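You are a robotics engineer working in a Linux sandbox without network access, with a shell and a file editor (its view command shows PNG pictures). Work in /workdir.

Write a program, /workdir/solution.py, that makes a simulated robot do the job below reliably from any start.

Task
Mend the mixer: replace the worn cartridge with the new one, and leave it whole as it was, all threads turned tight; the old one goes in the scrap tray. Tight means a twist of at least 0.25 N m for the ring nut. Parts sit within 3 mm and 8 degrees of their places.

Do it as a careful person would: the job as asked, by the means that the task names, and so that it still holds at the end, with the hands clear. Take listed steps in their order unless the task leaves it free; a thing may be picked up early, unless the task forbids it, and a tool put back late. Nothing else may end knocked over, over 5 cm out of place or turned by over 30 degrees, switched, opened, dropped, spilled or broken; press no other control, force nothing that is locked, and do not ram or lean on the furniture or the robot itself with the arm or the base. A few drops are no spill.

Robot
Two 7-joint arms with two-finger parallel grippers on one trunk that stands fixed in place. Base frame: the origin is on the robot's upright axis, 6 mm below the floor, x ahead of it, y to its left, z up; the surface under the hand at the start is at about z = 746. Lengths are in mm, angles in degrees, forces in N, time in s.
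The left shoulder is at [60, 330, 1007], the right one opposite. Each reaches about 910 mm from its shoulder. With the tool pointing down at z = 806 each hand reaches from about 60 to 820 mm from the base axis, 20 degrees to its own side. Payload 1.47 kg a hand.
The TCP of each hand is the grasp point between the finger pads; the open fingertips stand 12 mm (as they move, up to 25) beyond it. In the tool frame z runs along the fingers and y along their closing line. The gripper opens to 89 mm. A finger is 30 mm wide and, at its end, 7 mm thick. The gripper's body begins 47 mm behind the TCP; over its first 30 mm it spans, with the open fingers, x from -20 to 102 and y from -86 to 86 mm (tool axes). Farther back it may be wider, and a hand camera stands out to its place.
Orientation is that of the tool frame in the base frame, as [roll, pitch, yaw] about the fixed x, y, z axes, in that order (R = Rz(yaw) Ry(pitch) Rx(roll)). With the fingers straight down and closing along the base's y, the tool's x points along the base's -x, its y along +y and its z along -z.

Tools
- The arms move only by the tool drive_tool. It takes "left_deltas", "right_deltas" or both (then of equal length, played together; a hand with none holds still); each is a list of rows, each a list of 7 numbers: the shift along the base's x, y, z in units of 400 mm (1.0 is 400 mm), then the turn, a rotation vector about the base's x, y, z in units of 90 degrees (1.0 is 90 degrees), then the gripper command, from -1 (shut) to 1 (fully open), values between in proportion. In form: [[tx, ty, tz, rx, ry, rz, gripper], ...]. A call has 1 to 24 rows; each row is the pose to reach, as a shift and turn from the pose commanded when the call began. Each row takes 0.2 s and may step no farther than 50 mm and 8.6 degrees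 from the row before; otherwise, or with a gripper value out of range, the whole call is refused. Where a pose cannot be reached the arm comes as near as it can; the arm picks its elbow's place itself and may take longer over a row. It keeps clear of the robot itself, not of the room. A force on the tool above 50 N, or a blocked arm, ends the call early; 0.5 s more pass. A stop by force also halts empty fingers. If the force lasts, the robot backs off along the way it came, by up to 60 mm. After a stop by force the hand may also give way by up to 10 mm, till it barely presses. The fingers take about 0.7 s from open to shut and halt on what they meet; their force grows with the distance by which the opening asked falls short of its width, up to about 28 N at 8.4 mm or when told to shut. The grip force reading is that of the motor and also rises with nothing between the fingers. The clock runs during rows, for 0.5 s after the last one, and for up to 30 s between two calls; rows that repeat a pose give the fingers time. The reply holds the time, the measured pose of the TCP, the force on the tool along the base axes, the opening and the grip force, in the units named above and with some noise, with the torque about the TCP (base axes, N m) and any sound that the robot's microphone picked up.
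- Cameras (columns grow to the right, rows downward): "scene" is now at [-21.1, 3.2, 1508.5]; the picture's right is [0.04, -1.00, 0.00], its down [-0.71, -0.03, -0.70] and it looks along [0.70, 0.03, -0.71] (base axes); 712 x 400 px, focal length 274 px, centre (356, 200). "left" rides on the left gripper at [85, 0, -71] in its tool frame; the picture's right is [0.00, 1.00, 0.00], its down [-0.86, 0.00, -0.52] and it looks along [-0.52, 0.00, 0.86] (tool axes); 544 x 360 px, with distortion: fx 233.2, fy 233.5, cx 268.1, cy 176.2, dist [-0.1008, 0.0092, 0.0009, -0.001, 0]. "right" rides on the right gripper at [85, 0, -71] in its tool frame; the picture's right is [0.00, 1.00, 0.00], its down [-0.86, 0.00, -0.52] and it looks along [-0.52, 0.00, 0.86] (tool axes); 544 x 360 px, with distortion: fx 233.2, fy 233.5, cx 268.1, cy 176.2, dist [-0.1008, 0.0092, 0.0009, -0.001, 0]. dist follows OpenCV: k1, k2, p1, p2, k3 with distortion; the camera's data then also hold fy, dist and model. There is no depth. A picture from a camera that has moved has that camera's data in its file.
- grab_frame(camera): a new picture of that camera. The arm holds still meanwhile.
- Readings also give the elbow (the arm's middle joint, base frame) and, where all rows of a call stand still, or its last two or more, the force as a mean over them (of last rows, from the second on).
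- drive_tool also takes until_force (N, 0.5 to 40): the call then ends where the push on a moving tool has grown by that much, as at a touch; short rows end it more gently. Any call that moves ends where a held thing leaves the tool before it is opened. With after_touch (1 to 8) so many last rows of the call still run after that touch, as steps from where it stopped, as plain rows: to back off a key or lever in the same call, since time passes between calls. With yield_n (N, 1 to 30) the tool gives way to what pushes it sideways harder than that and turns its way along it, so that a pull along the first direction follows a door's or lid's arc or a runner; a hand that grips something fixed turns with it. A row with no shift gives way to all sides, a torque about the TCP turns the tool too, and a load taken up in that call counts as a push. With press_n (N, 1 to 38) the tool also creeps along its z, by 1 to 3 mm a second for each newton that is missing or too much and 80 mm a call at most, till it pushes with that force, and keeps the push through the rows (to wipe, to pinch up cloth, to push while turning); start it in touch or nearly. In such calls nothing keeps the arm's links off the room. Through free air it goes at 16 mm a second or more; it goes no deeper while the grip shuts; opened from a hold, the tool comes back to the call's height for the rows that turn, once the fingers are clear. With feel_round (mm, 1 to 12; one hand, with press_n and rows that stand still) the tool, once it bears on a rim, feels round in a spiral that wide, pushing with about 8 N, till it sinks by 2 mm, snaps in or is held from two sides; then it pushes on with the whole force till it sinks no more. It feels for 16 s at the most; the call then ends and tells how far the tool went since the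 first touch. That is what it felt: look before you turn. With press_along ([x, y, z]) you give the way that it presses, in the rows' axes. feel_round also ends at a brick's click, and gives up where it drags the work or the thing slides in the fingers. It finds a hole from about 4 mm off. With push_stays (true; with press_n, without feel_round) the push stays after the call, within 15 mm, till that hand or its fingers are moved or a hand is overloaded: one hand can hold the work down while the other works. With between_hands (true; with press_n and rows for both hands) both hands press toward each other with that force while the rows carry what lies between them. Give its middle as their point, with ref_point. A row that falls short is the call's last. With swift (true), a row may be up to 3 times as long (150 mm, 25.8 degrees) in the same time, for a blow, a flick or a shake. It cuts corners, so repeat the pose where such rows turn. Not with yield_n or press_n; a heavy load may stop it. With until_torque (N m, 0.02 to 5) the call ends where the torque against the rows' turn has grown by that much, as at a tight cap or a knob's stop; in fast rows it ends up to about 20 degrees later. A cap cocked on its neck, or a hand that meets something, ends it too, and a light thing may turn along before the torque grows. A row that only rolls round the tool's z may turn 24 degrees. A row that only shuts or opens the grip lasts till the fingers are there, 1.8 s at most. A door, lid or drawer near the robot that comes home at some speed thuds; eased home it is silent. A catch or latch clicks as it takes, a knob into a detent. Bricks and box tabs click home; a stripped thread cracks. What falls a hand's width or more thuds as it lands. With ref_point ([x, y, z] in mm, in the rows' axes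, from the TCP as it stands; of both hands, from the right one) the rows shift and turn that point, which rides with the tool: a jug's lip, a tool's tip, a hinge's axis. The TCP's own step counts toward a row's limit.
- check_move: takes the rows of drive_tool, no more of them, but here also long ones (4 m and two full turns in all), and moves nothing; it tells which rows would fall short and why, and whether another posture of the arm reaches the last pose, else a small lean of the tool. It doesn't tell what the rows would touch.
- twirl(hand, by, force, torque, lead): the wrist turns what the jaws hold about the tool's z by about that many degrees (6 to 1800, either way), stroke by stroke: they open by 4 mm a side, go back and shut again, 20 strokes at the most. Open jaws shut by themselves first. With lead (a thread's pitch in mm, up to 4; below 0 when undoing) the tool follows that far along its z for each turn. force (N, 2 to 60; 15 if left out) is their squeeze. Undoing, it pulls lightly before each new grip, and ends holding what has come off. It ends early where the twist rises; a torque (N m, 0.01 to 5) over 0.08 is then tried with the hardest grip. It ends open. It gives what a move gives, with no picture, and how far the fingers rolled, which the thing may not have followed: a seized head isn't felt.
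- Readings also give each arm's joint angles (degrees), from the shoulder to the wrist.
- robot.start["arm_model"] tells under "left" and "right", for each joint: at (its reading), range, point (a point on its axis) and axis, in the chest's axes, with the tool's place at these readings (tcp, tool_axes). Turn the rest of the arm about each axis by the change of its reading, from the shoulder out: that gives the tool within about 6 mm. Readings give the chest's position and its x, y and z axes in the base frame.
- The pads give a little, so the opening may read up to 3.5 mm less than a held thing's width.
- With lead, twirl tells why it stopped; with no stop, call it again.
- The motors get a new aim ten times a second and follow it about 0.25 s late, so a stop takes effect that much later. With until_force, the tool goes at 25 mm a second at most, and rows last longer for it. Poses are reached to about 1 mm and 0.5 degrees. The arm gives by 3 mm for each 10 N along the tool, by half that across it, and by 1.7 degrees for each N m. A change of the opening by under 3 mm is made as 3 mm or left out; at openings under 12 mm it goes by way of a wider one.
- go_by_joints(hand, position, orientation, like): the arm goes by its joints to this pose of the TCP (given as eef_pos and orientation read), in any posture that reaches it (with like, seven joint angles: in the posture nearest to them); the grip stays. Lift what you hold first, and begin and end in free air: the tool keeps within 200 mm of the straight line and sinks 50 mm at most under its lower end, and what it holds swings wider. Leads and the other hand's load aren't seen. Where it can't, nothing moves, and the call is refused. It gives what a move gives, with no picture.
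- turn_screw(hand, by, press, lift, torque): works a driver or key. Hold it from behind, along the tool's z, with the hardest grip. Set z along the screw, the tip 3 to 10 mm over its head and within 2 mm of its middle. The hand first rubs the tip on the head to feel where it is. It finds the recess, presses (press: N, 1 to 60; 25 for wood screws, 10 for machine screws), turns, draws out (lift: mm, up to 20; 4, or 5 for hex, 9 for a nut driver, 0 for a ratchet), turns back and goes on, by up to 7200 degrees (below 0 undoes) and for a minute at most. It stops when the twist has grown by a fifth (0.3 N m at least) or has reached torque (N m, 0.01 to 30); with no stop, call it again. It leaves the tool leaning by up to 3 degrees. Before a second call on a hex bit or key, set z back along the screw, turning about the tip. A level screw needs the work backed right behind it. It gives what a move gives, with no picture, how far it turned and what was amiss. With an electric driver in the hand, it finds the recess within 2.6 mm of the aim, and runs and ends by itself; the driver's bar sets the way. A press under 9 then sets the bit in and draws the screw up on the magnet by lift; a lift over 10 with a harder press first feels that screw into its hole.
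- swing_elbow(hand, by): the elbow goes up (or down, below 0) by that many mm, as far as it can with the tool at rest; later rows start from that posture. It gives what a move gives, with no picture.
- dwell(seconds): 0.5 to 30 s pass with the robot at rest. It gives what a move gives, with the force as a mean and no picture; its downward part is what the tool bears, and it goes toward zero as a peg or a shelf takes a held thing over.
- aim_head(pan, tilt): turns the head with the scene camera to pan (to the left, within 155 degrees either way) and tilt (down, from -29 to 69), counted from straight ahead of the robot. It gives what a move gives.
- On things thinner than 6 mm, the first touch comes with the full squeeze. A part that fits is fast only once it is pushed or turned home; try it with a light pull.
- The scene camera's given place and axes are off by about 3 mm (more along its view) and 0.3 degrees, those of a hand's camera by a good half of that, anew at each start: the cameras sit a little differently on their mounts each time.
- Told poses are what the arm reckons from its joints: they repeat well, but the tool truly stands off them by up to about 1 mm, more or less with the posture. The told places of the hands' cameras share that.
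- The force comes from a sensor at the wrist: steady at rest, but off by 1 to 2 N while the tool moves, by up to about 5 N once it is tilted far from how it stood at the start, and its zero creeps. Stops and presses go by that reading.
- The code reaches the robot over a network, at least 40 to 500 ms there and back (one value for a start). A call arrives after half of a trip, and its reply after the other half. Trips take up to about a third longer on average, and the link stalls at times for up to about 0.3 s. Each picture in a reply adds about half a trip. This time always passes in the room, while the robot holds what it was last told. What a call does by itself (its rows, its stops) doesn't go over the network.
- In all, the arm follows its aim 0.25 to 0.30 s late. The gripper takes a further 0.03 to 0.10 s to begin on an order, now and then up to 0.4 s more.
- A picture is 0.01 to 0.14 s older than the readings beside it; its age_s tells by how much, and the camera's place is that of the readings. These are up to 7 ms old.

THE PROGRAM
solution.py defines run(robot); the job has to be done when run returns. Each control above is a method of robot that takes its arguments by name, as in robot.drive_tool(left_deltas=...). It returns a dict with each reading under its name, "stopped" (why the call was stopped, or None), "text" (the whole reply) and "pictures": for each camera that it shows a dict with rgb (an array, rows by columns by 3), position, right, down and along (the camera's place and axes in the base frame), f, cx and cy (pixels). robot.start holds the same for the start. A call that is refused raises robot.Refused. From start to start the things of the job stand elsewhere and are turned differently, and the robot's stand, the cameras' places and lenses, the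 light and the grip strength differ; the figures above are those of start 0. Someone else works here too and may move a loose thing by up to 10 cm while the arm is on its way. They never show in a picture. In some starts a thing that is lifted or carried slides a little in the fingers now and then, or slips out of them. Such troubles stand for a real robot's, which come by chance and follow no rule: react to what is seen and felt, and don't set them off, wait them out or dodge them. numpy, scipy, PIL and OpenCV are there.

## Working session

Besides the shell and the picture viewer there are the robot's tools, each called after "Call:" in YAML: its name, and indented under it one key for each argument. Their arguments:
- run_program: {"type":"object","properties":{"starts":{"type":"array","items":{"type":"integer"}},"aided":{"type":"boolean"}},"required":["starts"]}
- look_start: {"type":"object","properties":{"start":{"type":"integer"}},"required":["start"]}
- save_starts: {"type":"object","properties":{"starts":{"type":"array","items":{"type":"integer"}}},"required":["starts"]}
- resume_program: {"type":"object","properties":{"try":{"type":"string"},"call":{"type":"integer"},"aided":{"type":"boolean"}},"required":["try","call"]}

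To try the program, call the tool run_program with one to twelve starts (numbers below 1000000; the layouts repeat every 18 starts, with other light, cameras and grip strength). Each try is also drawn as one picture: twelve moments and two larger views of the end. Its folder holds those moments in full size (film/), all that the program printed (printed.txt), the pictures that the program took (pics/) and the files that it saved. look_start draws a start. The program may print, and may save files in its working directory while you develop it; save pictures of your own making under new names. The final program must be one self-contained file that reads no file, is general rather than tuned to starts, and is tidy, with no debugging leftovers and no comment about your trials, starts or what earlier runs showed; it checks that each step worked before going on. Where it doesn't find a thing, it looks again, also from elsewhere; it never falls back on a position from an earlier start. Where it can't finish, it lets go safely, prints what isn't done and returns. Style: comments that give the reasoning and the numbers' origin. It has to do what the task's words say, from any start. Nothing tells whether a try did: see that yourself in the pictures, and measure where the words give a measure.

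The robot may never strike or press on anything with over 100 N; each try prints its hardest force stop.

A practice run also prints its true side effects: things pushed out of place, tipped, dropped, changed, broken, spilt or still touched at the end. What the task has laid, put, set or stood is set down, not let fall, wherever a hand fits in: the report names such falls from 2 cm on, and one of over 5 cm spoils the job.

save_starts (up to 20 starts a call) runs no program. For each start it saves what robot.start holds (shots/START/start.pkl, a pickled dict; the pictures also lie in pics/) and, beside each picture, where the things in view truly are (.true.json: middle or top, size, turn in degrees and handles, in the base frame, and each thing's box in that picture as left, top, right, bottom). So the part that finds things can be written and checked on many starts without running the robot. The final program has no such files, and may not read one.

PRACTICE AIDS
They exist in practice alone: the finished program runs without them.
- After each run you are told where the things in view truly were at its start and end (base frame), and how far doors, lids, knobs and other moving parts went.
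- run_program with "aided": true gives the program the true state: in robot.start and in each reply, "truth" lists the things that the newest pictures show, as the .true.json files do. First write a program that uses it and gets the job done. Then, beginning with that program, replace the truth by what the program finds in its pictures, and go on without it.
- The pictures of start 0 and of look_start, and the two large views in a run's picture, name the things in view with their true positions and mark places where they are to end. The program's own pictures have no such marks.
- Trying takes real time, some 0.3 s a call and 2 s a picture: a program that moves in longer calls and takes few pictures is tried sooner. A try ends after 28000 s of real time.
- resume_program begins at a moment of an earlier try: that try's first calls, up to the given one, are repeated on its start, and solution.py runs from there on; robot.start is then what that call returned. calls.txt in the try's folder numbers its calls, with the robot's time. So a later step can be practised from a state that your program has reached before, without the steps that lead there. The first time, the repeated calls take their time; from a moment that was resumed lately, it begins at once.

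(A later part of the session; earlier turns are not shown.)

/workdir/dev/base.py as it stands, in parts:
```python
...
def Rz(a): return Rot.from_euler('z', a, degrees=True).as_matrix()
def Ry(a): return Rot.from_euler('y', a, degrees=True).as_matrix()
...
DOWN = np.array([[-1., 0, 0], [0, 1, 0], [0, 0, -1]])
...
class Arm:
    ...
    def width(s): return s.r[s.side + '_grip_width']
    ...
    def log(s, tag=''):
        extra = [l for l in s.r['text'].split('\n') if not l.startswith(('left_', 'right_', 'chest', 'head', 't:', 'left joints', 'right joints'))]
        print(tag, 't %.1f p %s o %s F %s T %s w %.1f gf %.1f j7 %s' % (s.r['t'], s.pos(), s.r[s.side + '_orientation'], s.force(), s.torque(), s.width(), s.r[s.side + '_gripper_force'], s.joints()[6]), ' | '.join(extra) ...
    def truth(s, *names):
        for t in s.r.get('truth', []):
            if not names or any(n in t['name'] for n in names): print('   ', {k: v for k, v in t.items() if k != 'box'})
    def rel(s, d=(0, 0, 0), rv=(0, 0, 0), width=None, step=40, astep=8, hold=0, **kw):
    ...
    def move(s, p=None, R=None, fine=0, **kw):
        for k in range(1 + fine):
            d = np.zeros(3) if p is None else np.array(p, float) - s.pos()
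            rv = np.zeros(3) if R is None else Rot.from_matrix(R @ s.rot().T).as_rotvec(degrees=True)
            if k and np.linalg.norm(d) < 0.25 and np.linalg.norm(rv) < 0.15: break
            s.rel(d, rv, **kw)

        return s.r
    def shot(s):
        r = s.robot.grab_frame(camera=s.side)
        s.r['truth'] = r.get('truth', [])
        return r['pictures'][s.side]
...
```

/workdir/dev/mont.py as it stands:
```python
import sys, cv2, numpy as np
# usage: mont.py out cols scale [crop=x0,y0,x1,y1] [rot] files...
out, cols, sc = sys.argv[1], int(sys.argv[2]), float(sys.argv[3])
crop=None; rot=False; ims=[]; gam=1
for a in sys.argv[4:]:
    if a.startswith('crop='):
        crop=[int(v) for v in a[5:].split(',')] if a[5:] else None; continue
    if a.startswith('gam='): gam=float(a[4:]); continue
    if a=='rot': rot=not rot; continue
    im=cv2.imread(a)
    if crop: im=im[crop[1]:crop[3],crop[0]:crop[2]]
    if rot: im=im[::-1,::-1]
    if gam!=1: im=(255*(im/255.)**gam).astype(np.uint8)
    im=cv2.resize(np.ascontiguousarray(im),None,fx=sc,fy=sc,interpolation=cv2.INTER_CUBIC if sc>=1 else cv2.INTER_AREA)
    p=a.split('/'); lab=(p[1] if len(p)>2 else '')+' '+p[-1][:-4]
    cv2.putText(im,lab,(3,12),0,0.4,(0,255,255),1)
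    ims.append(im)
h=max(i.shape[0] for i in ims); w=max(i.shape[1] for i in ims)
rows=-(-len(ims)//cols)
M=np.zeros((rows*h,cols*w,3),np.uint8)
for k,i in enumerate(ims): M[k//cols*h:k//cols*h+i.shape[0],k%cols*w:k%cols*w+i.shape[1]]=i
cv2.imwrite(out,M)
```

Call:
resume_program:
  try: "007_start0"
  call: 61
  aided: true

```text
start 0: the program ran to its end; ended at 196 s after 49 calls; force stops 0; side effects: none; picture: runs/008_start0/film.png
truly, at the start (base frame, mm): new cartridge middle [689.0, -25.0, 781.0], turned 138.0 degrees; dome cover middle [703.0, 111.0, 842.0], turned -91.0 degrees; tap lever middle [673.0, 111.0, 874.0], turned -91.0 degrees; scrap top [674.0, -177.0, 749.0], turned -114.0 degrees
truly, at the end (base frame, mm): new cartridge middle [689.0, -25.0, 781.0], turned 138.0 degrees; hot stop ring middle [520.0, 120.0, 749.0], turned -91.0 degrees; ring nut middle [703.0, 111.0, 841.0], turned -91.0 degrees; dome cover middle [518.0, 200.0, 763.0], turned -91.0 degrees; tap lever middle [573.0, 279.0, 760.0], turned -91.0 degrees; worn cartridge middle [701.0, 111.0, 840.0], turned -91.0 degrees; scrap top [674.0, -177.0, 749.0], turned -114.0 degrees; leaflet middle [911.0, 134.0, 871.0], turned -89.0 degrees; scrap tray middle [674.0, -177.0, 759.0], turned -114.0 degrees
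56.9 
pull t 125.3 p [703.1 110.6 878.6] o [-179.8, 0.1, 178.8] F [-0.1  0.1 -0.1] T [-0.02 -0.02  0.  ] w 31.2 gf 28.4 j7 -156.9 
pull t 126.4 p [702.9 110.9 880.7] o [-179.8, 0.1, 178.8] F [ 0.1  0.1 -0.1] T [-0.02  0.02 -0.01] w 31.2 gf 28.0 j7 -156.9 
pull t 128.4 p [702.9 111.1 916.7] o [-179.8, 0.1, 178.8] F [0.  0.2 0. ] T [-0.04  0.    0.  ] w 31.2 gf 28.1 j7 -157.3 
    {'name': 'hot stop ring', 'centre': [702.0, 111.0, 894.0], 'size': [31.0, 31.0, 8.0], 'yaw': -91.0, 'tilt': 0, 'foot_top_z': [890.0, 898.0]}
    {'name': 'ring nut', 'centre': [703.0, 111.0, 838.0], 'size': [44.0, 44.0, 14.0], 'yaw': -91.0, 'tilt': 0, 'foot_top_z': [831.0, 845.0]}
touch t 134.7 p [520.7 119.9 771.5] o [-180.0, 0.0, 179.2] F [ 0.3 -0.1  0.8] T [-0.01  0.01  0.  ] w 31.2 gf 27.4 j7 -148.1 stopped in row 7 (left hand): the force on the tool changed by as much as was asked; the commanded pose now lies on the row's line, as far along as the tool got
    {'name': 'hot stop ring', 'centre': [520.0, 120.0, 749.0], 'size': [31.0, 31.0, 8.0], 'yaw': -91.0, 'tilt': 0, 'foot_top_z': [746.0, 753.0]}
at nut t 142.7 p [703.2 111.7 856.9] o [-180.0, 0.0, 179.2] F [ 0.  -0.2  0.3] T [ 0.03  0.   -0.01] w 59.6 gf 0.0 j7 -156.0 
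twirl t 196.1 p [702.5 111.3 860.3] o [179.9, -0.3, -1.0] F [ 0.  -0.2  0.5] T [0.02 0.01 0.  ] w 66.4 gf 0.0 j7 16.7 fingers rolled: -720.0 | strokes: 5
    {'name': 'ring nut', 'centre': [703.0, 111.0, 841.0], 'size': [44.0, 44.0, 14.0], 'yaw': -91.0, 'tilt': 0, 'foot_top_z': [834.0, 848.0]}
    {'name': 'worn cartridge', 'centre': [701.0, 111.0, 840.0], 'size': [33.0, 36.0, 70.0], 'yaw': -91.0, 'tilt': 0, 'foot_top_z': [805.0, 875.0]}
t: 196.1
left_eef_pos: [702.5, 111.3, 860.3]
left_orientation: [179.9, -0.3, -1.0]
left_wrist_force: [0.0, -0.2, 0.5]
left_mean force: [0.05, -0.1, 0.34]
left_wrist_torque: [0.02, 0.01, 0.0]
left_grip_width: 66.4
left_gripper_force: 0.0
left_joint angles: [20.7, 48.7, -3.2, 62.9, 2.6, 68.1, 16.7]
left_elbow: [298.9, 242.9, 1161.1]
right_eef_pos: [377.4, -104.4, 1098.7]
right_orientation: [180.0, 0.0, -180.0]
right_wrist_force: [0.5, -0.4, 0.6]
right_mean force: [0.54, -0.29, 0.51]
right_wrist_torque: [0.04, 0.07, 0.0]
right_grip_width: 88.9
right_gripper_force: 0.1
right_joint angles: [50.0, -17.4, -12.1, 112.6, -3.6, 84.4, -141.2]
right_elbow: [44.2, -367.1, 1302.1]
chest position: [0.1, 0.1, 1007.1]
chest axes: [[1.0, 0.0, 0.0], [0.0, 1.0, 0.0], [0.0, 0.0, 1.0]]
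head pan, tilt: [2.3, 45.4]
fingers rolled: -720.0
strokes: 5
```

```bash
cd /workdir; head -12 runs/008_start0/printed.txt | cut -c1-150; tail -3 runs/008_start0/calls.txt; cat > dev/e1.py <<'EOF'
def run(robot):
    L = Arm(robot, 'left', 0.45)
    M = np.array([703., 111.])
    R = Rz(-1) @ DOWN
    for k in range(5):
        L.r = robot.twirl(hand='left', by=-540, force=30, lead=-1.5); L.log('twirl')
        L.truth('nut', 'worn')
        L.shot(); L.truth('nut', 'worn')
        if L.width() < 47: break
EOF
cat dev/base.py dev/e1.py > solution.py
```

```text
tip 89 t 90.1 p [519.9  59.8 757.8] o [-180.0, -0.1, 179.1] F [-0.3  0.6  0.7] T [-0.09 -0.04  0.  ] w 88.9 gf 0.0 j7 -142.0 stopped in row 17 (left h
tip 70 t 93.6 p [520.   59.7 764.1] o [-180.0, -0.1, 178.8] F [-0.2  0.3  0.7] T [-0.07 -0.01 -0.01] w 70.0 gf 0.5 j7 -142.4 stopped in row 5 (left ha
tip 55 t 97.8 p [520.2  59.7 767.6] o [-180.0, -0.1, 178.8] F [-0.1  0.2  0.6] T [-0.02  0.01  0.  ] w 54.8 gf 0.0 j7 -142.4 stopped in row 7 (left ha
tip 44 t 101.9 p [520.2  59.9 769.3] o [-180.0, -0.2, 178.8] F [0.3 0.  0.4] T [0.   0.03 0.01] w 44.0 gf 0.0 j7 -142.4 stopped in row 7 (left hand): 
tip 31 t 106.0 p [520.6  60.  770.4] o [-180.0, -0.2, 178.8] F [ 0.  -0.1  0.2] T [0.01 0.   0.  ] w 30.8 gf 0.0 j7 -142.4 stopped in row 8 (left hand
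tip 20 t 110.3 p [520.5  59.8 770.7] o [-180.0, -0.2, 178.8] F [-0.1  0.   0.5] T [ 0.   -0.02  0.01] w 20.0 gf 0.0 j7 -142.3 stopped in row 8 (left h
tip 0 t 114.7 p [520.2  60.  769.9] o [-180.0, -0.2, 178.8] F [ 0.  -0.1  0.3] T [ 0.02 -0.01  0.  ] w 0.0 gf 23.1 j7 -142.2 stopped in row 9 (left ha
at ring t 120.7 p [703.5 111.3 871.3] o [-179.8, 0.0, 178.8] F [0.3 0.1 0.2] T [-0.02  0.04  0.01] w 49.5 gf 0.0 j7 -156.9 
shut t 121.9 p [703.4 110.7 871.1] o [-179.9, 0.0, 178.8] F [0.  0.7 0.1] T [-0.04  0.01  0.  ] w 31.2 gf 27.9 j7 -156.8 
pull t 123.2 p [703.2 110.6 873.6] o [-179.8, 0.0, 178.8] F [0.2 0.5 0. ] T [-0.03  0.02  0.01] w 31.2 gf 27.9 j7 -156.8 
pull t 124.3 p [703.3 110.7 876.5] o [-179.8, 0.1, 178.8] F [0.1 0.1 0.1] T [0.   0.03 0.  ] w 31.2 gf 27.7 j7 -156.9 
pull t 125.3 p [703.1 110.6 878.6] o [-179.8, 0.1, 178.8] F [-0.1  0.1 -0.1] T [-0.02 -0.02  0.  ] w 31.2 gf 28.4 j7 -156.9 
108 142.8 s grab_frame
109 196.1 s twirl
110 196.2 s grab_frame
```

Call:
resume_program:
  try: "008_start0"
  call: 110
  aided: true

```text
start 0: the program ran to its end; ended at 233 s after 2 calls; force stops 0; side effects: mx nut is still touched; picture: runs/009_start0/film.png
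truly, at the start (base frame, mm): new cartridge middle [689.0, -25.0, 781.0], turned 138.0 degrees; dome cover middle [703.0, 111.0, 842.0], turned -91.0 degrees; tap lever middle [673.0, 111.0, 874.0], turned -91.0 degrees; scrap top [674.0, -177.0, 749.0], turned -114.0 degrees
truly, at the end (base frame, mm): new cartridge middle [689.0, -25.0, 781.0], turned 138.0 degrees; hot stop ring middle [520.0, 120.0, 749.0], turned -91.0 degrees; ring nut middle [702.0, 111.0, 847.0], turned 59.0 degrees; dome cover middle [518.0, 200.0, 763.0], turned -91.0 degrees; tap lever middle [573.0, 279.0, 760.0], turned -91.0 degrees; worn cartridge middle [701.0, 111.0, 840.0], turned -91.0 degrees; scrap top [674.0, -177.0, 749.0], turned -114.0 degrees; leaflet middle [911.0, 134.0, 871.0], turned -89.0 degrees; scrap tray middle [674.0, -177.0, 759.0], turned -114.0 degrees
twirl t 233.1 p [701.8 111.2 867.5] o [179.9, -0.4, 148.7] F [-0.1  0.  -0.1] T [ 0.01 -0.01 -0.01] w 44.0 gf 28.2 j7 158.4 fingers rolled: -510.0 | strokes: 4 | stopped: it has come off its thread and is still held
    {'name': 'ring nut', 'centre': [702.0, 111.0, 848.0], 'size': [44.0, 44.0, 14.0], 'yaw': 59.0, 'tilt': 0, 'foot_top_z': [840.0, 855.0]}
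    {'name': 'worn cartridge', 'centre': [701.0, 111.0, 840.0], 'size': [33.0, 36.0, 70.0], 'yaw': -91.0, 'tilt': 0, 'foot_top_z': [805.0, 875.0]}
    {'name': 'ring nut', 'centre': [702.0, 111.0, 848.0], 'size': [44.0, 44.0, 14.0], 'yaw': 59.0, 'tilt': 0, 'foot_top_z': [840.0, 855.0]}
    {'name': 'worn cartridge', 'centre': [701.0, 111.0, 840.0], 'size': [33.0, 36.0, 70.0], 'yaw': -91.0, 'tilt': 0, 'foot_top_z': [805.0, 875.0]}
```

```bash
cd /workdir
cat > dev/e1.py <<'EOF'
def run(robot):
    L = Arm(robot, 'left', -1)
    M = np.array([703., 111.])
    R = Rz(-1) @ DOWN
    L.rel([0, 0, 45], step=5); L.log('up')
    L.shot()
    L.move([520, 40, 912], Rz(180) @ R)
    L.move([520, 40, 780], Rz(180) @ R)
    L.rel([0, 0, -20], step=2, until_force=3); L.log('touch')
    L.rel(width=60); L.shot(); L.truth('nut')
    L.move([520, 40, 910], Rz(90) @ R)
    L.move([*M, 900], R); L.shot()
    L.move([*M, 866], R, fine=1); L.log('at neck'); L.shot()
    L.rel(width=0); L.log('shut'); L.shot()
    for k in range(8):
        L.rel([0, 0, 3], step=2); L.log('pull')
    L.shot(); L.truth('worn')
    L.rel([0, 0, 30], step=4); L.log('pull')
    L.shot(); L.truth('worn')
    L.move([600, 30, 920], R)
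    L.move([600, 30, 820], R)
    L.rel([0, 0, -30], step=2, until_force=3); L.log('touch')
    L.rel(width=50); L.shot(); L.truth('worn')
    L.move([600, 30, 900], R, width=89)
    L.move([*M, 900], R)
    L.move([*M, 860], R); L.shot()
    L.move([M[0] + 15, M[1], 860], Ry(12) @ R); L.shot(); L.log()
    L.move([*M, 860], Rz(90) @ R); L.shot(); L.log()
    L.move([*M, 860], Rz(179) @ R); L.shot(); L.log()
    L.move([M[0] - 30, M[1], 860], Ry(-20) @ Rz(179) @ R); L.shot(); L.log()
    L.move([*M, 900], Rz(90) @ R)
EOF
cat dev/base.py dev/e1.py > solution.py
```

```text
(no output)
```

Call:
resume_program:
  try: "009_start0"
  call: 111
  aided: true

```text
start 0: the program ran to its end; ended at 292 s after 44 calls; force stops 0; side effects: none; picture: runs/010_start0/film.png
truly, at the start (base frame, mm): new cartridge middle [689.0, -25.0, 781.0], turned 138.0 degrees; dome cover middle [703.0, 111.0, 842.0], turned -91.0 degrees; tap lever middle [673.0, 111.0, 874.0], turned -91.0 degrees; scrap top [674.0, -177.0, 749.0], turned -114.0 degrees
truly, at the end (base frame, mm): new cartridge middle [689.0, -25.0, 781.0], turned 138.0 degrees; hot stop ring middle [520.0, 120.0, 749.0], turned -91.0 degrees; ring nut middle [520.0, 39.0, 753.0], turned -91.0 degrees; dome cover middle [518.0, 200.0, 763.0], turned -91.0 degrees; tap lever middle [573.0, 279.0, 760.0], turned -91.0 degrees; worn cartridge middle [700.0, 110.0, 851.0], turned -92.0 degrees; scrap top [674.0, -177.0, 749.0], turned -114.0 degrees; leaflet middle [911.0, 134.0, 871.0], turned -89.0 degrees; scrap tray middle [674.0, -177.0, 759.0], turned -114.0 degrees
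53.7 
pull t 257.3 p [703.4 111.1 866.1] o [-179.9, 0.1, 179.0] F [ 3.9 -1.1 -0.9] T [ 0.02 -0.06 -0.02] w 22.9 gf 27.8 j7 -153.7 
pull t 258.4 p [703.4 111.2 866.1] o [-179.9, 0.1, 179.0] F [ 5.1 -1.7 -4.7] T [-0.02 -0.21  0.  ] w 22.9 gf 28.1 j7 -153.6 
pull t 259.4 p [703.1 111.2 866.2] o [-179.9, 0.1, 179.0] F [ 6.  -2.3 -8.3] T [-0.07 -0.29  0.  ] w 22.9 gf 27.9 j7 -153.6 
pull t 260.5 p [702.6 111.4 866.2] o [-179.9, -0.1, 179.0] F [  6.3  -2.6 -11.6] T [-0.12 -0.28  0.02] w 22.9 gf 28.3 j7 -153.7 
pull t 261.6 p [702.6 111.4 866.2] o [-179.9, -0.2, 179.0] F [  8.9  -3.5 -15.6] T [-0.11 -0.32  0.03] w 22.9 gf 27.9 j7 -153.7 
pull t 262.6 p [702.9 111.1 867.5] o [-179.9, -0.2, 179.0] F [  9.7  -3.9 -18.4] T [-0.11 -0.37  0.01] w 22.9 gf 28.1 j7 -153.7 
pull t 263.7 p [702.6 111.2 869.9] o [-179.9, -0.3, 179.0] F [  9.7  -3.6 -18. ] T [-0.13 -0.31  0.01] w 22.9 gf 27.7 j7 -153.8 
pull t 264.7 p [702.6 111.3 872. ] o [180.0, -0.3, 179.0] F [ 11.   -4.1 -20.2] T [-0.15 -0.36  0.02] w 22.9 gf 28.2 j7 -153.8 
    {'name': 'worn cartridge', 'centre': [700.0, 111.0, 845.0], 'size': [33.0, 36.0, 70.0], 'yaw': -91.0, 'tilt': 3, 'foot_top_z': [810.0, 881.0]}
pull t 267.7 p [701.  111.4 878.6] o [179.9, -1.9, 179.1] F [ 3.2 -1.1 -0.5] T [ 0.07 -0.1  -0.06] w 22.9 gf 27.9 j7 -154.3 stops so far: 1 | stopped in row 8 (left hand): the arm was blocked; the commanded pose is now the measured one
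    {'name': 'worn cartridge', 'centre': [700.0, 111.0, 850.0], 'size': [33.0, 36.0, 70.0], 'yaw': -91.0, 'tilt': 3, 'foot_top_z': [814.0, 886.0]}
touch t 274.2 p [600.3  29.9 790.3] o [179.9, 0.2, 178.9] F [0.3 0.  0.4] T [ 0.    0.04 -0.01] w 0.0 gf 22.7 j7 -139.3 stops so far: 1
    {'name': 'worn cartridge', 'centre': [700.0, 110.0, 851.0], 'size': [33.0, 36.0, 70.0], 'yaw': -92.0, 'tilt': 3, 'foot_top_z': [814.0, 887.0]}
 t 280.8 p [711.6 111.  860.4] o [-179.7, -6.8, 179.2] F [-0.1  0.1  0.7] T [-0.01 -0.03  0.  ] w 88.9 gf 0.1 j7 -158.6 left hand out of reach, approached as far as the arm can: row 2 (row 2: the arm is stretched; short by 7.0 mm and 5.0 degrees) | stops so far: 1
 t 284.0 p [702.4 111.5 859.2] o [179.8, 0.2, -90.8] F [-0.3  0.1  0.1] T [-0.01 -0.02  0.  ] w 88.9 gf 0.0 j7 -68.3 stops so far: 1
 t 287.2 p [703.3 110.4 860.7] o [-180.0, -0.1, -1.9] F [-0.1 -0.1  0.4] T [ 0.02 -0.01  0.  ] w 88.9 gf 0.1 j7 15.1 stops so far: 1
 t 288.8 p [672.6 111.  859.4] o [-179.1, -20.3, -2.7] F [0.1 0.1 0.6] T [-0.01  0.04  0.  ] w 88.9 gf 0.0 j7 23.1 stops so far: 1
```

```bash
cd /workdir; head -8 runs/010_start0/printed.txt | cut -c1-150;  P=runs/010_start0/pics; ls $P/*left.png | xargs -n1 basename | tr '\n' ' '; F=$(ls $P/*left.png | head -12); python3 dev/mont.py /tmp/a.png 4 1.9 gam=0.7 crop=170,130,370,340 rot $F; cat runs/010_start0/calls.txt | sed -n 112,140p | tr '\n' ';'
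```

```text
up t 235.5 p [702.3 112.  912.3] o [179.9, -0.4, 148.7] F [-0.1  0.  -0.2] T [ 0.01  0.   -0.01] w 44.0 gf 27.7 j7 159.3 
touch t 243.6 p [520.9  39.4 772.8] o [179.7, 0.0, -1.0] F [-0.4  0.4  0.8] T [-0.01 -0.06  0.  ] w 44.0 gf 28.0 j7 30.5 stopped in row 6 (left hand):
    {'name': 'ring nut', 'centre': [520.0, 39.0, 753.0], 'size': [44.0, 44.0, 14.0], 'yaw': -91.0, 'tilt': 0, 'foot_top_z': [746.0, 760.0]}
at neck t 254.6 p [703.1 110.9 864.4] o [-179.9, 0.0, 179.0] F [ 0.  -0.2  0.2] T [ 0.03  0.   -0.01] w 60.5 gf 0.1 j7 -153.7 
shut t 256.1 p [703.5 111.1 866.1] o [-179.9, 0.1, 179.0] F [-0.1  0.2  2.6] T [-0.04 -0.05 -0.02] w 22.9 gf 27.8 j7 -153.7 
pull t 257.3 p [703.4 111.1 866.1] o [-179.9, 0.1, 179.0] F [ 3.9 -1.1 -0.9] T [ 0.02 -0.06 -0.02] w 22.9 gf 27.8 j7 -153.7 
pull t 258.4 p [703.4 111.2 866.1] o [-179.9, 0.1, 179.0] F [ 5.1 -1.7 -4.7] T [-0.02 -0.21  0.  ] w 22.9 gf 28.1 j7 -153.6 
pull t 259.4 p [703.1 111.2 866.2] o [-179.9, 0.1, 179.0] F [ 6.  -2.3 -8.3] T [-0.07 -0.29  0.  ] w 22.9 gf 27.9 j7 -153.6 
142_left.png 147_left.png 151_left.png 154_left.png 156_left.png 166_left.png 168_left.png 174_left.png 178_left.png 180_left.png 182_left.png 184_left.png 186_left.png 112 235.5 s drive_tool;113 235.7 s grab_frame;114 240.2 s drive_tool;115 241.7 s drive_tool;116 243.6 s drive_tool;117 244.8 s drive_tool;118 245.0 s grab_frame;119 248.1 s drive_tool;120 251.2 s drive_tool;121 251.3 s grab_frame;122 253.0 s drive_tool;123 254.6 s drive_tool;124 254.8 s grab_frame;125 256.1 s drive_tool;126 256.2 s grab_frame;127 257.3 s drive_tool;128 258.4 s drive_tool;129 259.4 s drive_tool;130 260.5 s drive_tool;131 261.6 s drive_tool;132 262.6 s drive_tool;133 263.7 s drive_tool;134 264.7 s drive_tool;135 264.9 s grab_frame;136 267.7 s drive_tool;137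 267.8 s grab_frame;138 269.3 s drive_tool;139 270.6 s drive_tool;140 274.2 s drive_tool;
```

View /tmp/a.png

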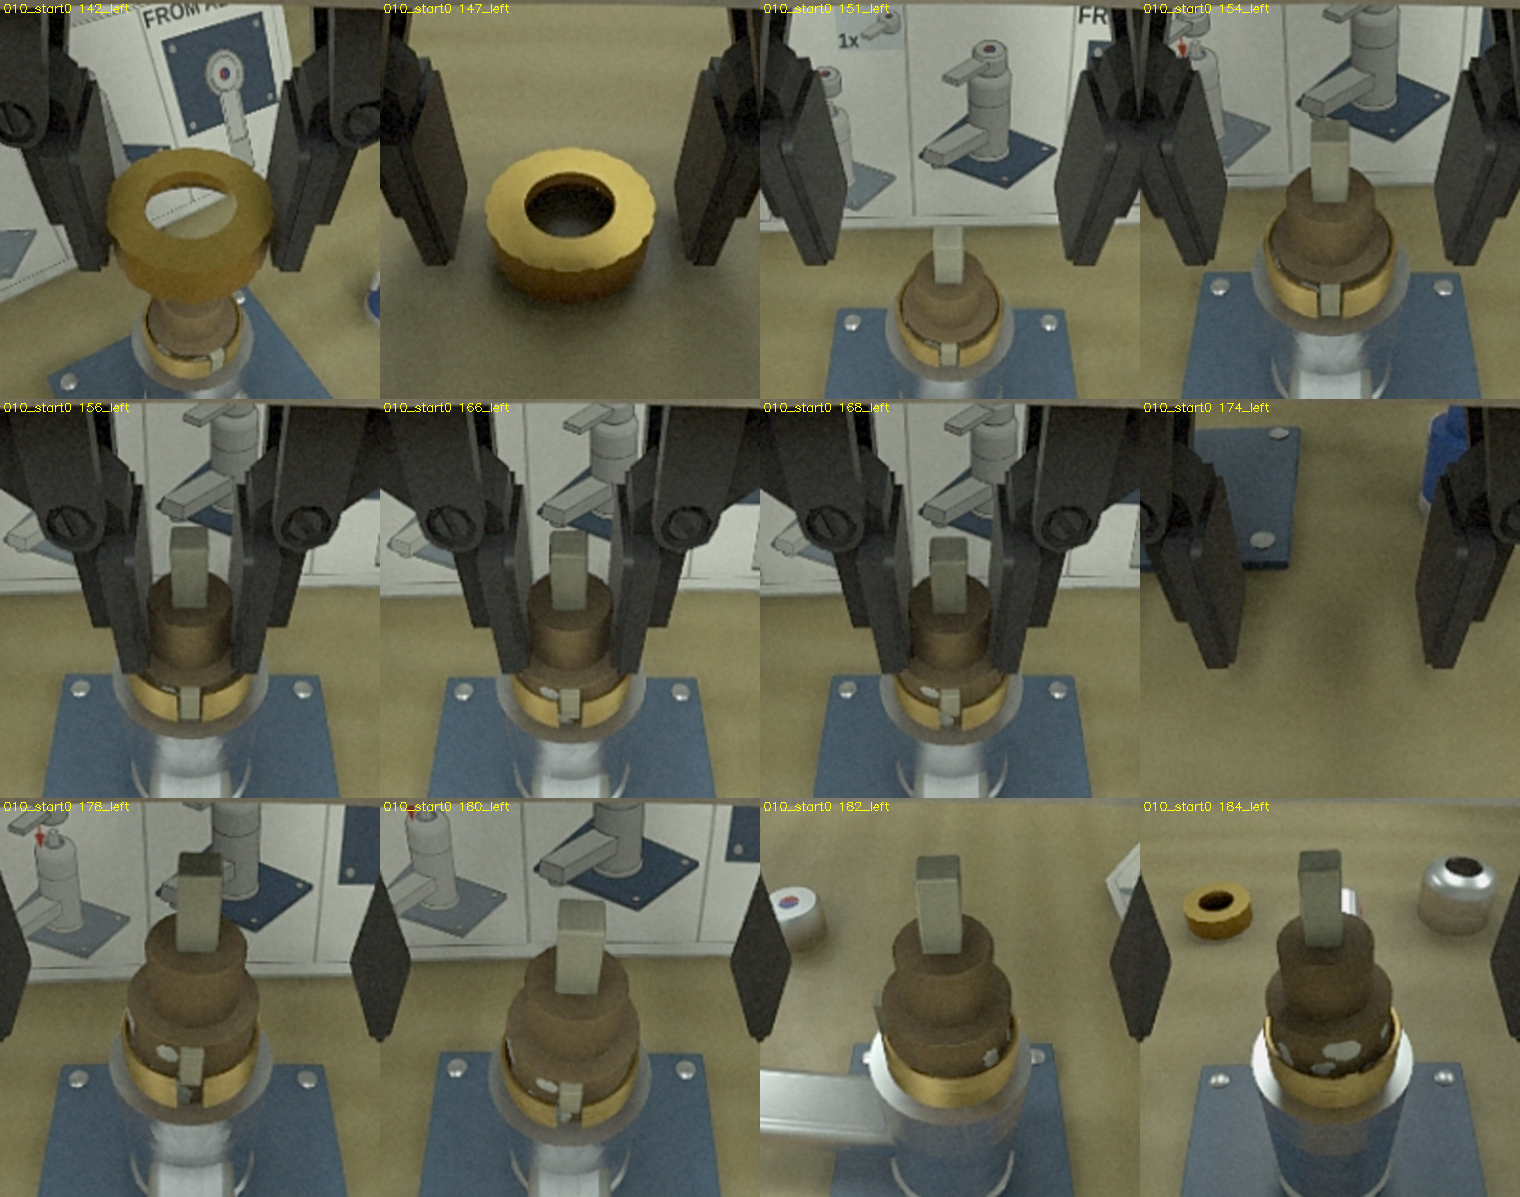

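```bash
cd /workdir; cat > dev/e1.py <<'EOF'
def run(robot):
    L = Arm(robot, 'left', -1)
    M = np.array([703., 111.])
    R = Rz(-1) @ DOWN
    for k in range(12):
        L.rel([0, 0, 5], step=1, yield_n=1, hold=0); L.log('pull')
    L.shot(); L.truth('worn')
EOF
cat dev/base.py dev/e1.py > solution.py
```

```text
(no output)
```

Call:
resume_program:
  try: "010_start0"
  call: 125
  aided: true

```text
start 0: the program ran to its end; ended at 276 s after 13 calls; force stops 0; side effects: mx worn is still touched; picture: runs/011_start0/film.png
truly, at the start (base frame, mm): new cartridge middle [689.0, -25.0, 781.0], turned 138.0 degrees; dome cover middle [703.0, 111.0, 842.0], turned -91.0 degrees; tap lever middle [673.0, 111.0, 874.0], turned -91.0 degrees; scrap top [674.0, -177.0, 749.0], turned -114.0 degrees
truly, at the end (base frame, mm): new cartridge middle [689.0, -25.0, 781.0], turned 138.0 degrees; hot stop ring middle [520.0, 120.0, 749.0], turned -91.0 degrees; ring nut middle [520.0, 39.0, 753.0], turned -91.0 degrees; dome cover middle [518.0, 200.0, 763.0], turned -91.0 degrees; tap lever middle [573.0, 279.0, 760.0], turned -91.0 degrees; worn cartridge middle [702.0, 111.0, 899.0], turned -91.0 degrees; scrap top [674.0, -177.0, 749.0], turned -114.0 degrees; leaflet middle [911.0, 134.0, 871.0], turned -89.0 degrees; scrap tray middle [674.0, -177.0, 759.0], turned -114.0 degrees
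pull t 257.8 p [703.4 111.3 866.1] o [-179.9, -0.3, 179.0] F [ 1.  -0.4 -6.3] T [-0.08 -0.13 -0.01] w 22.9 gf 28.0 j7 -153.9 
pull t 259.4 p [703.7 111.2 869. ] o [179.8, -0.9, 179.0] F [  0.2   0.3 -12.6] T [ 0.08 -0.05  0.  ] w 22.9 gf 27.6 j7 -154.0 
pull t 261.1 p [703.5 111.1 872.8] o [179.9, -0.9, 179.0] F [  0.9  -0.1 -14.5] T [-0.03 -0.07 -0.01] w 22.9 gf 28.0 j7 -154.1 
pull t 262.8 p [704.2 111.  886.7] o [179.9, -0.6, 179.0] F [ -0.2   0.3 -12.6] T [0.04 0.02 0.  ] w 22.9 gf 27.7 j7 -154.3 
pull t 264.4 p [704.2 110.9 887. ] o [179.8, -0.7, 179.0] F [  1.2  -0.7 -14.8] T [ 0.   -0.02  0.  ] w 22.9 gf 28.1 j7 -154.3 
pull t 266.2 p [704.  110.9 891.4] o [179.8, -0.8, 179.0] F [ -0.2   0.2 -15.3] T [-0.06  0.09  0.  ] w 22.9 gf 28.1 j7 -154.4 
pull t 268.0 p [704.7 110.4 899.2] o [179.8, -0.7, 179.0] F [ 0.2 -0.4 -2.8] T [0.05 0.02 0.01] w 22.9 gf 27.6 j7 -154.5 
pull t 269.6 p [704.5 110.6 904.5] o [179.8, -0.1, 179.0] F [-0.2 -0.2 -0.3] T [ 0.03 -0.01 -0.02] w 22.9 gf 27.5 j7 -154.4 
pull t 271.3 p [704.6 110.8 909.7] o [179.8, -0.1, 179.0] F [ 0.   0.1 -0.1] T [-0.02  0.    0.  ] w 22.9 gf 28.2 j7 -154.5 
pull t 272.9 p [704.4 110.7 914.6] o [179.8, -0.1, 179.0] F [ 0.  -0.2 -0.3] T [ 0.03  0.02 -0.01] w 22.9 gf 28.5 j7 -154.6 
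pull t 274.6 p [704.5 109.8 920.4] o [179.8, 0.0, 179.0] F [ 0.3 -0.1 -0.1] T [0.   0.04 0.01] w 22.9 gf 28.1 j7 -154.6 
pull t 276.2 p [704.4 110.8 925.2] o [179.8, -0.1, 179.0] F [-0.1 -0.1 -0.2] T [ 0.    0.   -0.01] w 22.9 gf 28.0 j7 -154.8 
    {'name': 'worn cartridge', 'centre': [702.0, 111.0, 899.0], 'size': [33.0, 36.0, 70.0], 'yaw': -91.0, 'tilt': 0, 'foot_top_z': [864.0, 934.0]}
```

```bash
cd /workdir
cat > dev/e1.py <<'EOF'
def run(robot):
    L = Arm(robot, 'left', -1)
    M = np.array([703., 111.])
    R = Rz(-1) @ DOWN
    L.move([560, -40, 925], R)
    L.move([560, -40, 820], R)
    L.rel([0, 0, -30], step=2, until_force=3); L.log('touch')
    L.rel(width=50); L.shot(); L.truth('worn')
    L.move([560, -40, 900], R, width=89)
    L.move([*M, 900], R)
    L.move([*M, 860], R); L.shot()
    L.move([*M, 860], Rz(90) @ R); L.shot(); L.log()
    L.move([*M, 860], Rz(179) @ R); L.shot(); L.log()
    L.move([M[0] - 30, M[1], 860], Ry(-20) @ Rz(179) @ R); L.shot(); L.log()
    L.move([*M, 880], Rz(179) @ R)
    C = np.array([688, -26.1])
    Rc = Rz(228) @ DOWN
    L.move([*C, 880], Rc, width=60); L.log('over new'); L.shot()
    L.move([*C, 830], Rc); L.shot()
    L.move([*C, 808.5], Rc, fine=1); L.log('at new'); L.shot()
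    L.rel(width=0); L.log('shut'); L.shot()
    L.rel([0, 0, 20]); L.shot()
    L.move([660, 0, 915], Rc); L.log()
    L.move([660, 50, 915], Rz(110) @ R); L.log()
    L.move([*M, 910], R, fine=2); L.log('over seat'); L.shot(); L.truth('new')
EOF
cat dev/base.py dev/e1.py > solution.py; tail -2 runs/011_start0/calls.txt
```

```text
137 276.2 s drive_tool
138 276.4 s grab_frame
```

Call:
resume_program:
  try: "011_start0"
  call: 137
  aided: true

```text
start 0: the program ran to its end; ended at 318 s after 33 calls; force stops 0; side effects: mx cartridge is still touched; picture: runs/012_start0/film.png
truly, at the start (base frame, mm): new cartridge middle [689.0, -25.0, 781.0], turned 138.0 degrees; dome cover middle [703.0, 111.0, 842.0], turned -91.0 degrees; tap lever middle [673.0, 111.0, 874.0], turned -91.0 degrees; scrap top [674.0, -177.0, 749.0], turned -114.0 degrees
truly, at the end (base frame, mm): new cartridge middle [701.0, 111.0, 882.0], turned -91.0 degrees; hot stop ring middle [520.0, 120.0, 749.0], turned -91.0 degrees; ring nut middle [520.0, 39.0, 753.0], turned -91.0 degrees; dome cover middle [518.0, 200.0, 763.0], turned -91.0 degrees; tap lever middle [573.0, 279.0, 760.0], turned -91.0 degrees; worn cartridge middle [558.0, -40.0, 781.0], turned -91.0 degrees; scrap top [674.0, -177.0, 749.0], turned -114.0 degrees; leaflet middle [911.0, 134.0, 871.0], turned -89.0 degrees; scrap tray middle [674.0, -177.0, 759.0], turned -114.0 degrees
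touch t 281.8 p [560.4 -39.8 807.1] o [-179.9, 0.1, 179.2] F [0.  0.  0.8] T [-0.02  0.   -0.01] w 22.9 gf 28.3 j7 -131.9 stopped in row 9 (left hand): the force on the tool changed by as much as was asked; the commanded pose now lies on the row's line, as far along as the tool got
    {'name': 'worn cartridge', 'centre': [558.0, -40.0, 781.0], 'size': [33.0, 36.0, 70.0], 'yaw': -91.0, 'tilt': 0, 'foot_top_z': [746.0, 815.0]}
 t 292.3 p [703.2 111.1 859.5] o [179.7, 0.2, -91.1] F [ 0.2 -0.1  0.3] T [0.01 0.03 0.  ] w 88.9 gf 0.1 j7 -68.8 
 t 295.5 p [703.  110.9 859.9] o [179.8, 0.0, -1.5] F [ 0.1 -0.1  1. ] T [-0.01  0.    0.  ] w 88.9 gf 0.0 j7 15.1 
 t 297.0 p [672.8 112.7 859.7] o [-178.7, -20.2, -2.3] F [0.  0.  0.2] T [ 0.01 -0.01 -0.01] w 88.9 gf 0.1 j7 23.4 
over new t 300.7 p [689.4  -8.  879.8] o [179.8, 0.0, 41.8] F [ 0.  -0.1  0.1] T [0.01 0.   0.  ] w 59.6 gf 0.0 j7 68.3 left hand out of reach, approached as far as the arm can: row 7 (row 7: the arm is stretched; short by 18.0 mm and 6.0 degrees)
at new t 304.2 p [688.  -26.6 808.6] o [-179.8, -0.3, 48.0] F [ 0.1 -0.1  0.6] T [0.02 0.02 0.  ] w 59.6 gf 0.0 j7 75.9 
shut t 305.7 p [687.6 -26.7 808.2] o [-179.7, -0.3, 48.0] F [0.  0.1 0.7] T [0.   0.02 0.  ] w 22.9 gf 27.9 j7 75.9 
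 t 308.7 p [661.8  -0.8 915.5] o [-180.0, 0.0, 48.2] F [-0.2  0.   0.1] T [-0.01 -0.02  0.  ] w 22.9 gf 28.0 j7 76.1 
 t 312.3 p [660.   49.8 915. ] o [-179.8, 0.1, -71.3] F [ 0.1 -0.2  0. ] T [ 0.02  0.03 -0.01] w 22.9 gf 27.8 j7 -40.4 
over seat t 317.5 p [703.  111.2 910.1] o [-179.7, 0.1, 178.7] F [-0.3 -0.2  0.1] T [ 0.01 -0.03  0.  ] w 22.9 gf 27.8 j7 -151.9 
    {'name': 'new cartridge', 'centre': [701.0, 111.0, 882.0], 'size': [33.0, 36.0, 70.0], 'yaw': -91.0, 'tilt': 0, 'foot_top_z': [847.0, 918.0]}
```

```bash
cd /workdir; P=runs/012_start0/pics; F=$(ls $P/*left.png | head -12); python3 dev/mont.py /tmp/a.png 4 1.9 gam=0.7 crop=170,130,370,340 rot $F; tail -2 runs/012_start0/calls.txt
```

```text
169 317.5 s drive_tool
170 317.6 s grab_frame
```

View /tmp/a.png

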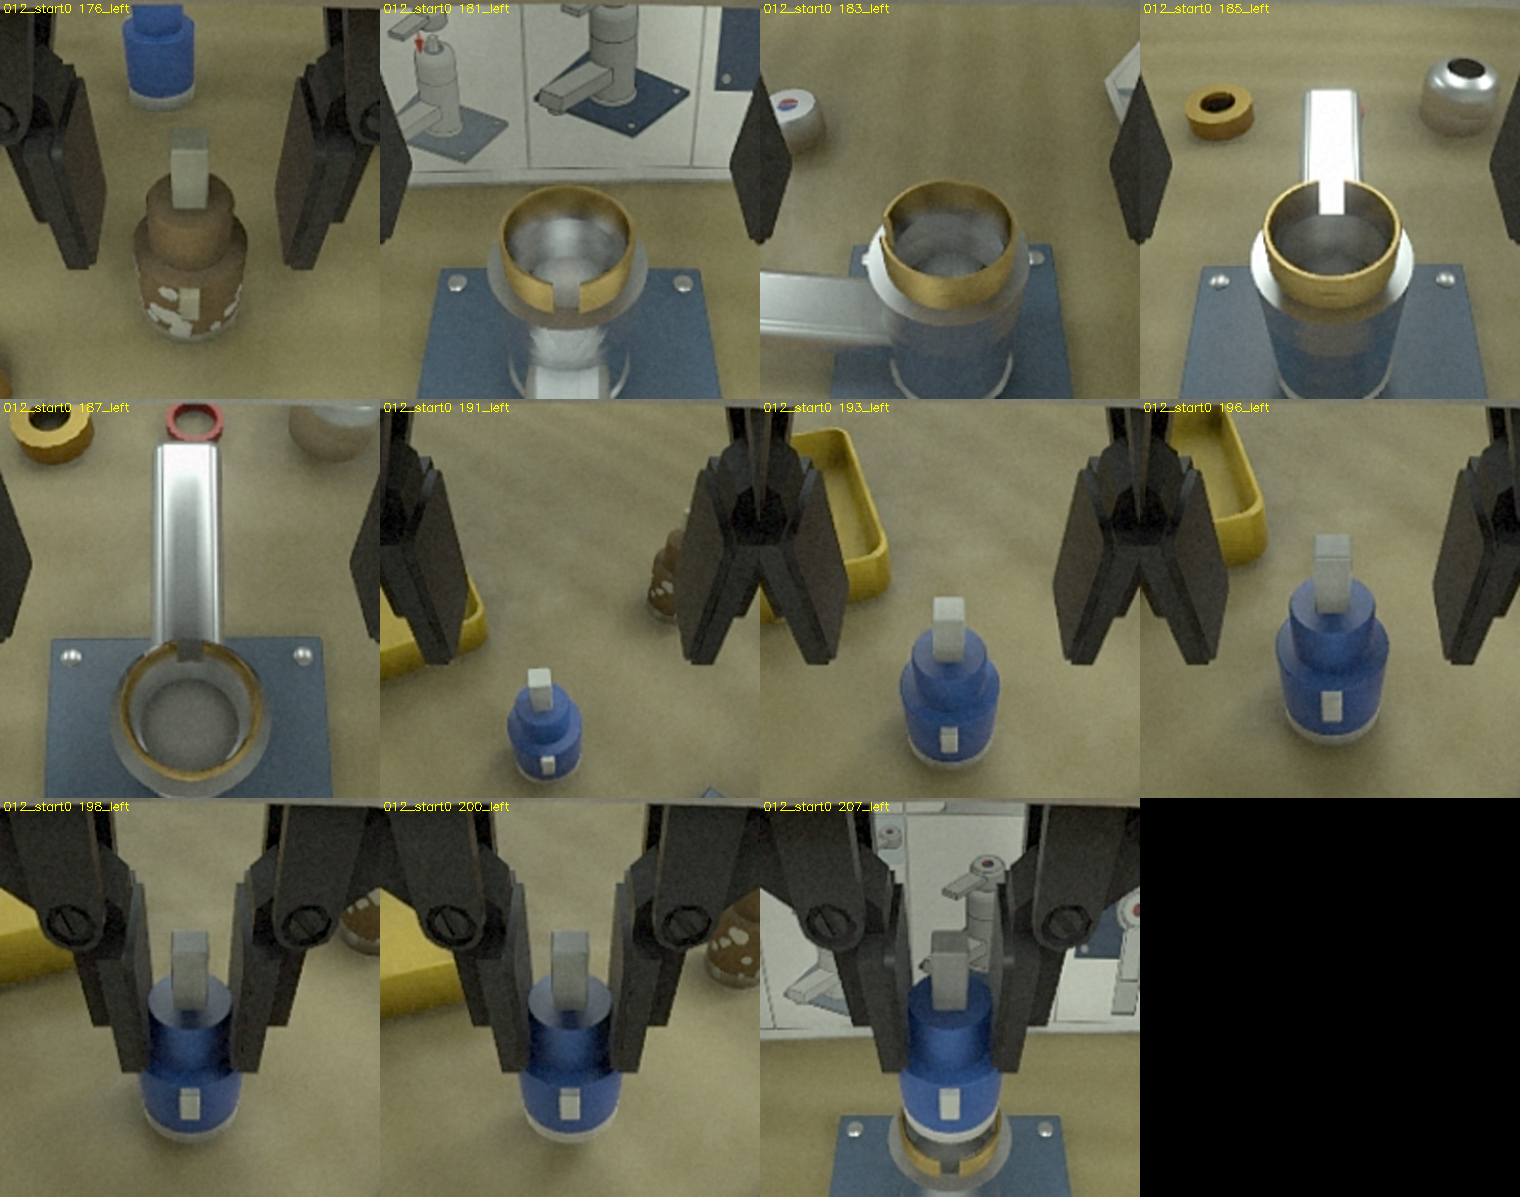

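```bash
cd /workdir; cat > dev/e1.py <<'EOF'
def run(robot):
    L = Arm(robot, 'left', -1)
    M = np.array([703., 111.])
    R = Rz(-1) @ DOWN
    L.rel([0, 0, -25], step=1.5, until_force=3); L.log('touch'); L.truth('new')
    for k in range(11):
        L.rel([0, 0, -5], step=1, yield_n=1); L.log('push')
    L.shot(); L.truth('new')
    L.rel([0, 0, 8], step=2, yield_n=1); L.log('ease')
    L.rel(width=50); L.log(); L.shot(); L.truth('new')
    L.move([*M, 910], R)
    L.move([520, 39, 880], R, width=65)
    L.move([520, 39, 772], R, fine=1); L.shot()
    L.rel(width=0); L.log('shut'); L.shot()
    L.move([520, 39, 912], R)
    L.move([*M, 905], R, fine=2); L.shot(); L.truth('nut')
    L.rel([0, 0, -50], step=2.2, until_force=3); L.log('touch'); L.shot(); L.truth('nut')
EOF
cat dev/base.py dev/e1.py > solution.py
```

```text
(no output)
```

Call:
resume_program:
  try: "012_start0"
  call: 169
  aided: true

```text
start 0: the program ran to its end; ended at 359 s after 30 calls; force stops 0; side effects: mx nut is still touched; picture: runs/013_start0/film.png
truly, at the start (base frame, mm): new cartridge middle [689.0, -25.0, 781.0], turned 138.0 degrees; dome cover middle [703.0, 111.0, 842.0], turned -91.0 degrees; tap lever middle [673.0, 111.0, 874.0], turned -91.0 degrees; scrap top [674.0, -177.0, 749.0], turned -114.0 degrees
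truly, at the end (base frame, mm): new cartridge middle [701.0, 111.0, 840.0], turned -91.0 degrees; hot stop ring middle [520.0, 120.0, 749.0], turned -91.0 degrees; ring nut middle [704.0, 111.0, 852.0], turned -91.0 degrees; dome cover middle [518.0, 200.0, 763.0], turned -91.0 degrees; tap lever middle [573.0, 279.0, 760.0], turned -91.0 degrees; worn cartridge middle [558.0, -40.0, 781.0], turned -91.0 degrees; scrap top [674.0, -177.0, 749.0], turned -114.0 degrees; leaflet middle [911.0, 134.0, 871.0], turned -89.0 degrees; scrap tray middle [674.0, -177.0, 759.0], turned -114.0 degrees
.01 -0.01] w 22.9 gf 27.6 j7 -151.4 
push t 323.6 p [703.  111.5 889.9] o [-179.6, 0.0, 178.9] F [-1.2  0.2  3.5] T [ 0.01 -0.01  0.  ] w 22.9 gf 28.0 j7 -151.3 
push t 325.2 p [703.  111.4 884.7] o [-179.6, 0.0, 178.9] F [-0.6  0.3  3.5] T [0.01 0.04 0.01] w 22.9 gf 28.3 j7 -151.1 
push t 326.9 p [703.  111.4 880. ] o [-179.6, 0.0, 178.9] F [-0.9  0.1  3.4] T [ 0.01 -0.02  0.  ] w 22.9 gf 28.1 j7 -151.0 
push t 328.5 p [703.1 111.2 874.9] o [-179.6, 0.0, 178.9] F [-1.5  0.4  3.3] T [ 0.02  0.01 -0.01] w 22.9 gf 28.3 j7 -150.9 
push t 330.2 p [703.  111.2 869.6] o [-179.6, 0.0, 178.9] F [-1.1  0.3  3.4] T [ 0.02 -0.01  0.  ] w 22.9 gf 27.7 j7 -150.8 
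push t 331.8 p [703.1 111.4 867.5] o [-179.7, 0.0, 178.9] F [-1.9  0.8  6.8] T [0.05 0.06 0.  ] w 22.9 gf 28.3 j7 -150.7 
push t 333.5 p [703.2 111.2 867.4] o [-179.8, 0.2, 179.0] F [-3.2  1.6 12.5] T [0.07 0.05 0.  ] w 22.9 gf 27.7 j7 -150.5 
push t 335.1 p [703.3 111.1 867.4] o [-179.8, 0.2, 179.0] F [-5.5  1.7 18.6] T [0.17 0.16 0.01] w 22.9 gf 27.7 j7 -150.5 
push t 336.8 p [703.3 111.1 867.4] o [-179.6, 0.5, 179.0] F [-7.5  3.2 24.7] T [ 0.16  0.22 -0.01] w 22.9 gf 27.8 j7 -150.4 
push t 338.4 p [703.6 111.  866.8] o [-179.5, 0.8, 179.1] F [-7.2  2.6 29.4] T [0.15 0.2  0.01] w 22.9 gf 28.0 j7 -150.3 
    {'name': 'new cartridge', 'centre': [702.0, 111.0, 840.0], 'size': [33.0, 36.0, 70.0], 'yaw': -91.0, 'tilt': 0, 'foot_top_z': [805.0, 875.0]}
ease t 340.1 p [703.6 111.  866.8] o [-179.5, 0.8, 179.1] F [-3.5  1.9 20.3] T [ 0.08 -0.01  0.01] w 22.9 gf 27.6 j7 -150.3 
 t 342.2 p [703.3 111.  866.7] o [-179.6, 0.7, 179.1] F [-0.1 -0.2  0.7] T [0.02 0.   0.  ] w 49.5 gf 0.1 j7 -150.2 
    {'name': 'new cartridge', 'centre': [701.0, 111.0, 840.0], 'size': [33.0, 36.0, 70.0], 'yaw': -91.0, 'tilt': 0, 'foot_top_z': [805.0, 875.0]}
shut t 349.3 p [520.1  40.1 771.9] o [179.8, -0.2, 178.9] F [-0.3  0.1  0.5] T [-0.01 -0.02 -0.01] w 44.0 gf 28.2 j7 -129.6 
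    {'name': 'ring nut', 'centre': [704.0, 111.0, 888.0], 'size': [44.0, 44.0, 14.0], 'yaw': -91.0, 'tilt': 1, 'foot_top_z': [880.0, 895.0]}
touch t 358.9 p [702.2 110.9 870.5] o [-179.8, 0.2, 178.9] F [-0.8  0.   0.3] T [-0.03  0.    0.  ] w 44.0 gf 28.1 j7 -150.5 stopped in row 18 (left hand): the force on the tool changed by as much as was asked; the commanded pose now lies on the row's line, as far along as the tool got
    {'name': 'ring nut', 'centre': [704.0, 111.0, 852.0], 'size': [44.0, 44.0, 14.0], 'yaw': -91.0, 'tilt': 0, 'foot_top_z': [845.0, 860.0]}
```

```bash
cd /workdir; cut -c1-190 runs/013_start0/printed.txt | head -12; tail -2 runs/013_start0/calls.txt
```

```text
touch t 320.3 p [703.5 111.2 898.1] o [-179.6, 0.0, 178.9] F [-0.1  0.2  0.7] T [-0.04 -0.02  0.01] w 22.9 gf 28.0 j7 -151.5 stopped in row 11 (left hand): the force on the tool changed by a
    {'name': 'new cartridge', 'centre': [702.0, 111.0, 870.0], 'size': [33.0, 36.0, 70.0], 'yaw': -91.0, 'tilt': 0, 'foot_top_z': [835.0, 906.0]}
push t 321.9 p [703.1 111.5 894.6] o [-179.6, -0.1, 178.9] F [-0.9  0.2  3.3] T [ 0.02 -0.01 -0.01] w 22.9 gf 27.6 j7 -151.4 
push t 323.6 p [703.  111.5 889.9] o [-179.6, 0.0, 178.9] F [-1.2  0.2  3.5] T [ 0.01 -0.01  0.  ] w 22.9 gf 28.0 j7 -151.3 
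push t 325.2 p [703.  111.4 884.7] o [-179.6, 0.0, 178.9] F [-0.6  0.3  3.5] T [0.01 0.04 0.01] w 22.9 gf 28.3 j7 -151.1 
push t 326.9 p [703.  111.4 880. ] o [-179.6, 0.0, 178.9] F [-0.9  0.1  3.4] T [ 0.01 -0.02  0.  ] w 22.9 gf 28.1 j7 -151.0 
push t 328.5 p [703.1 111.2 874.9] o [-179.6, 0.0, 178.9] F [-1.5  0.4  3.3] T [ 0.02  0.01 -0.01] w 22.9 gf 28.3 j7 -150.9 
push t 330.2 p [703.  111.2 869.6] o [-179.6, 0.0, 178.9] F [-1.1  0.3  3.4] T [ 0.02 -0.01  0.  ] w 22.9 gf 27.7 j7 -150.8 
push t 331.8 p [703.1 111.4 867.5] o [-179.7, 0.0, 178.9] F [-1.9  0.8  6.8] T [0.05 0.06 0.  ] w 22.9 gf 28.3 j7 -150.7 
push t 333.5 p [703.2 111.2 867.4] o [-179.8, 0.2, 179.0] F [-3.2  1.6 12.5] T [0.07 0.05 0.  ] w 22.9 gf 27.7 j7 -150.5 
push t 335.1 p [703.3 111.1 867.4] o [-179.8, 0.2, 179.0] F [-5.5  1.7 18.6] T [0.17 0.16 0.01] w 22.9 gf 27.7 j7 -150.5 
push t 336.8 p [703.3 111.1 867.4] o [-179.6, 0.5, 179.0] F [-7.5  3.2 24.7] T [ 0.16  0.22 -0.01] w 22.9 gf 27.8 j7 -150.4 
198 358.9 s drive_tool
199 359.0 s grab_frame
```

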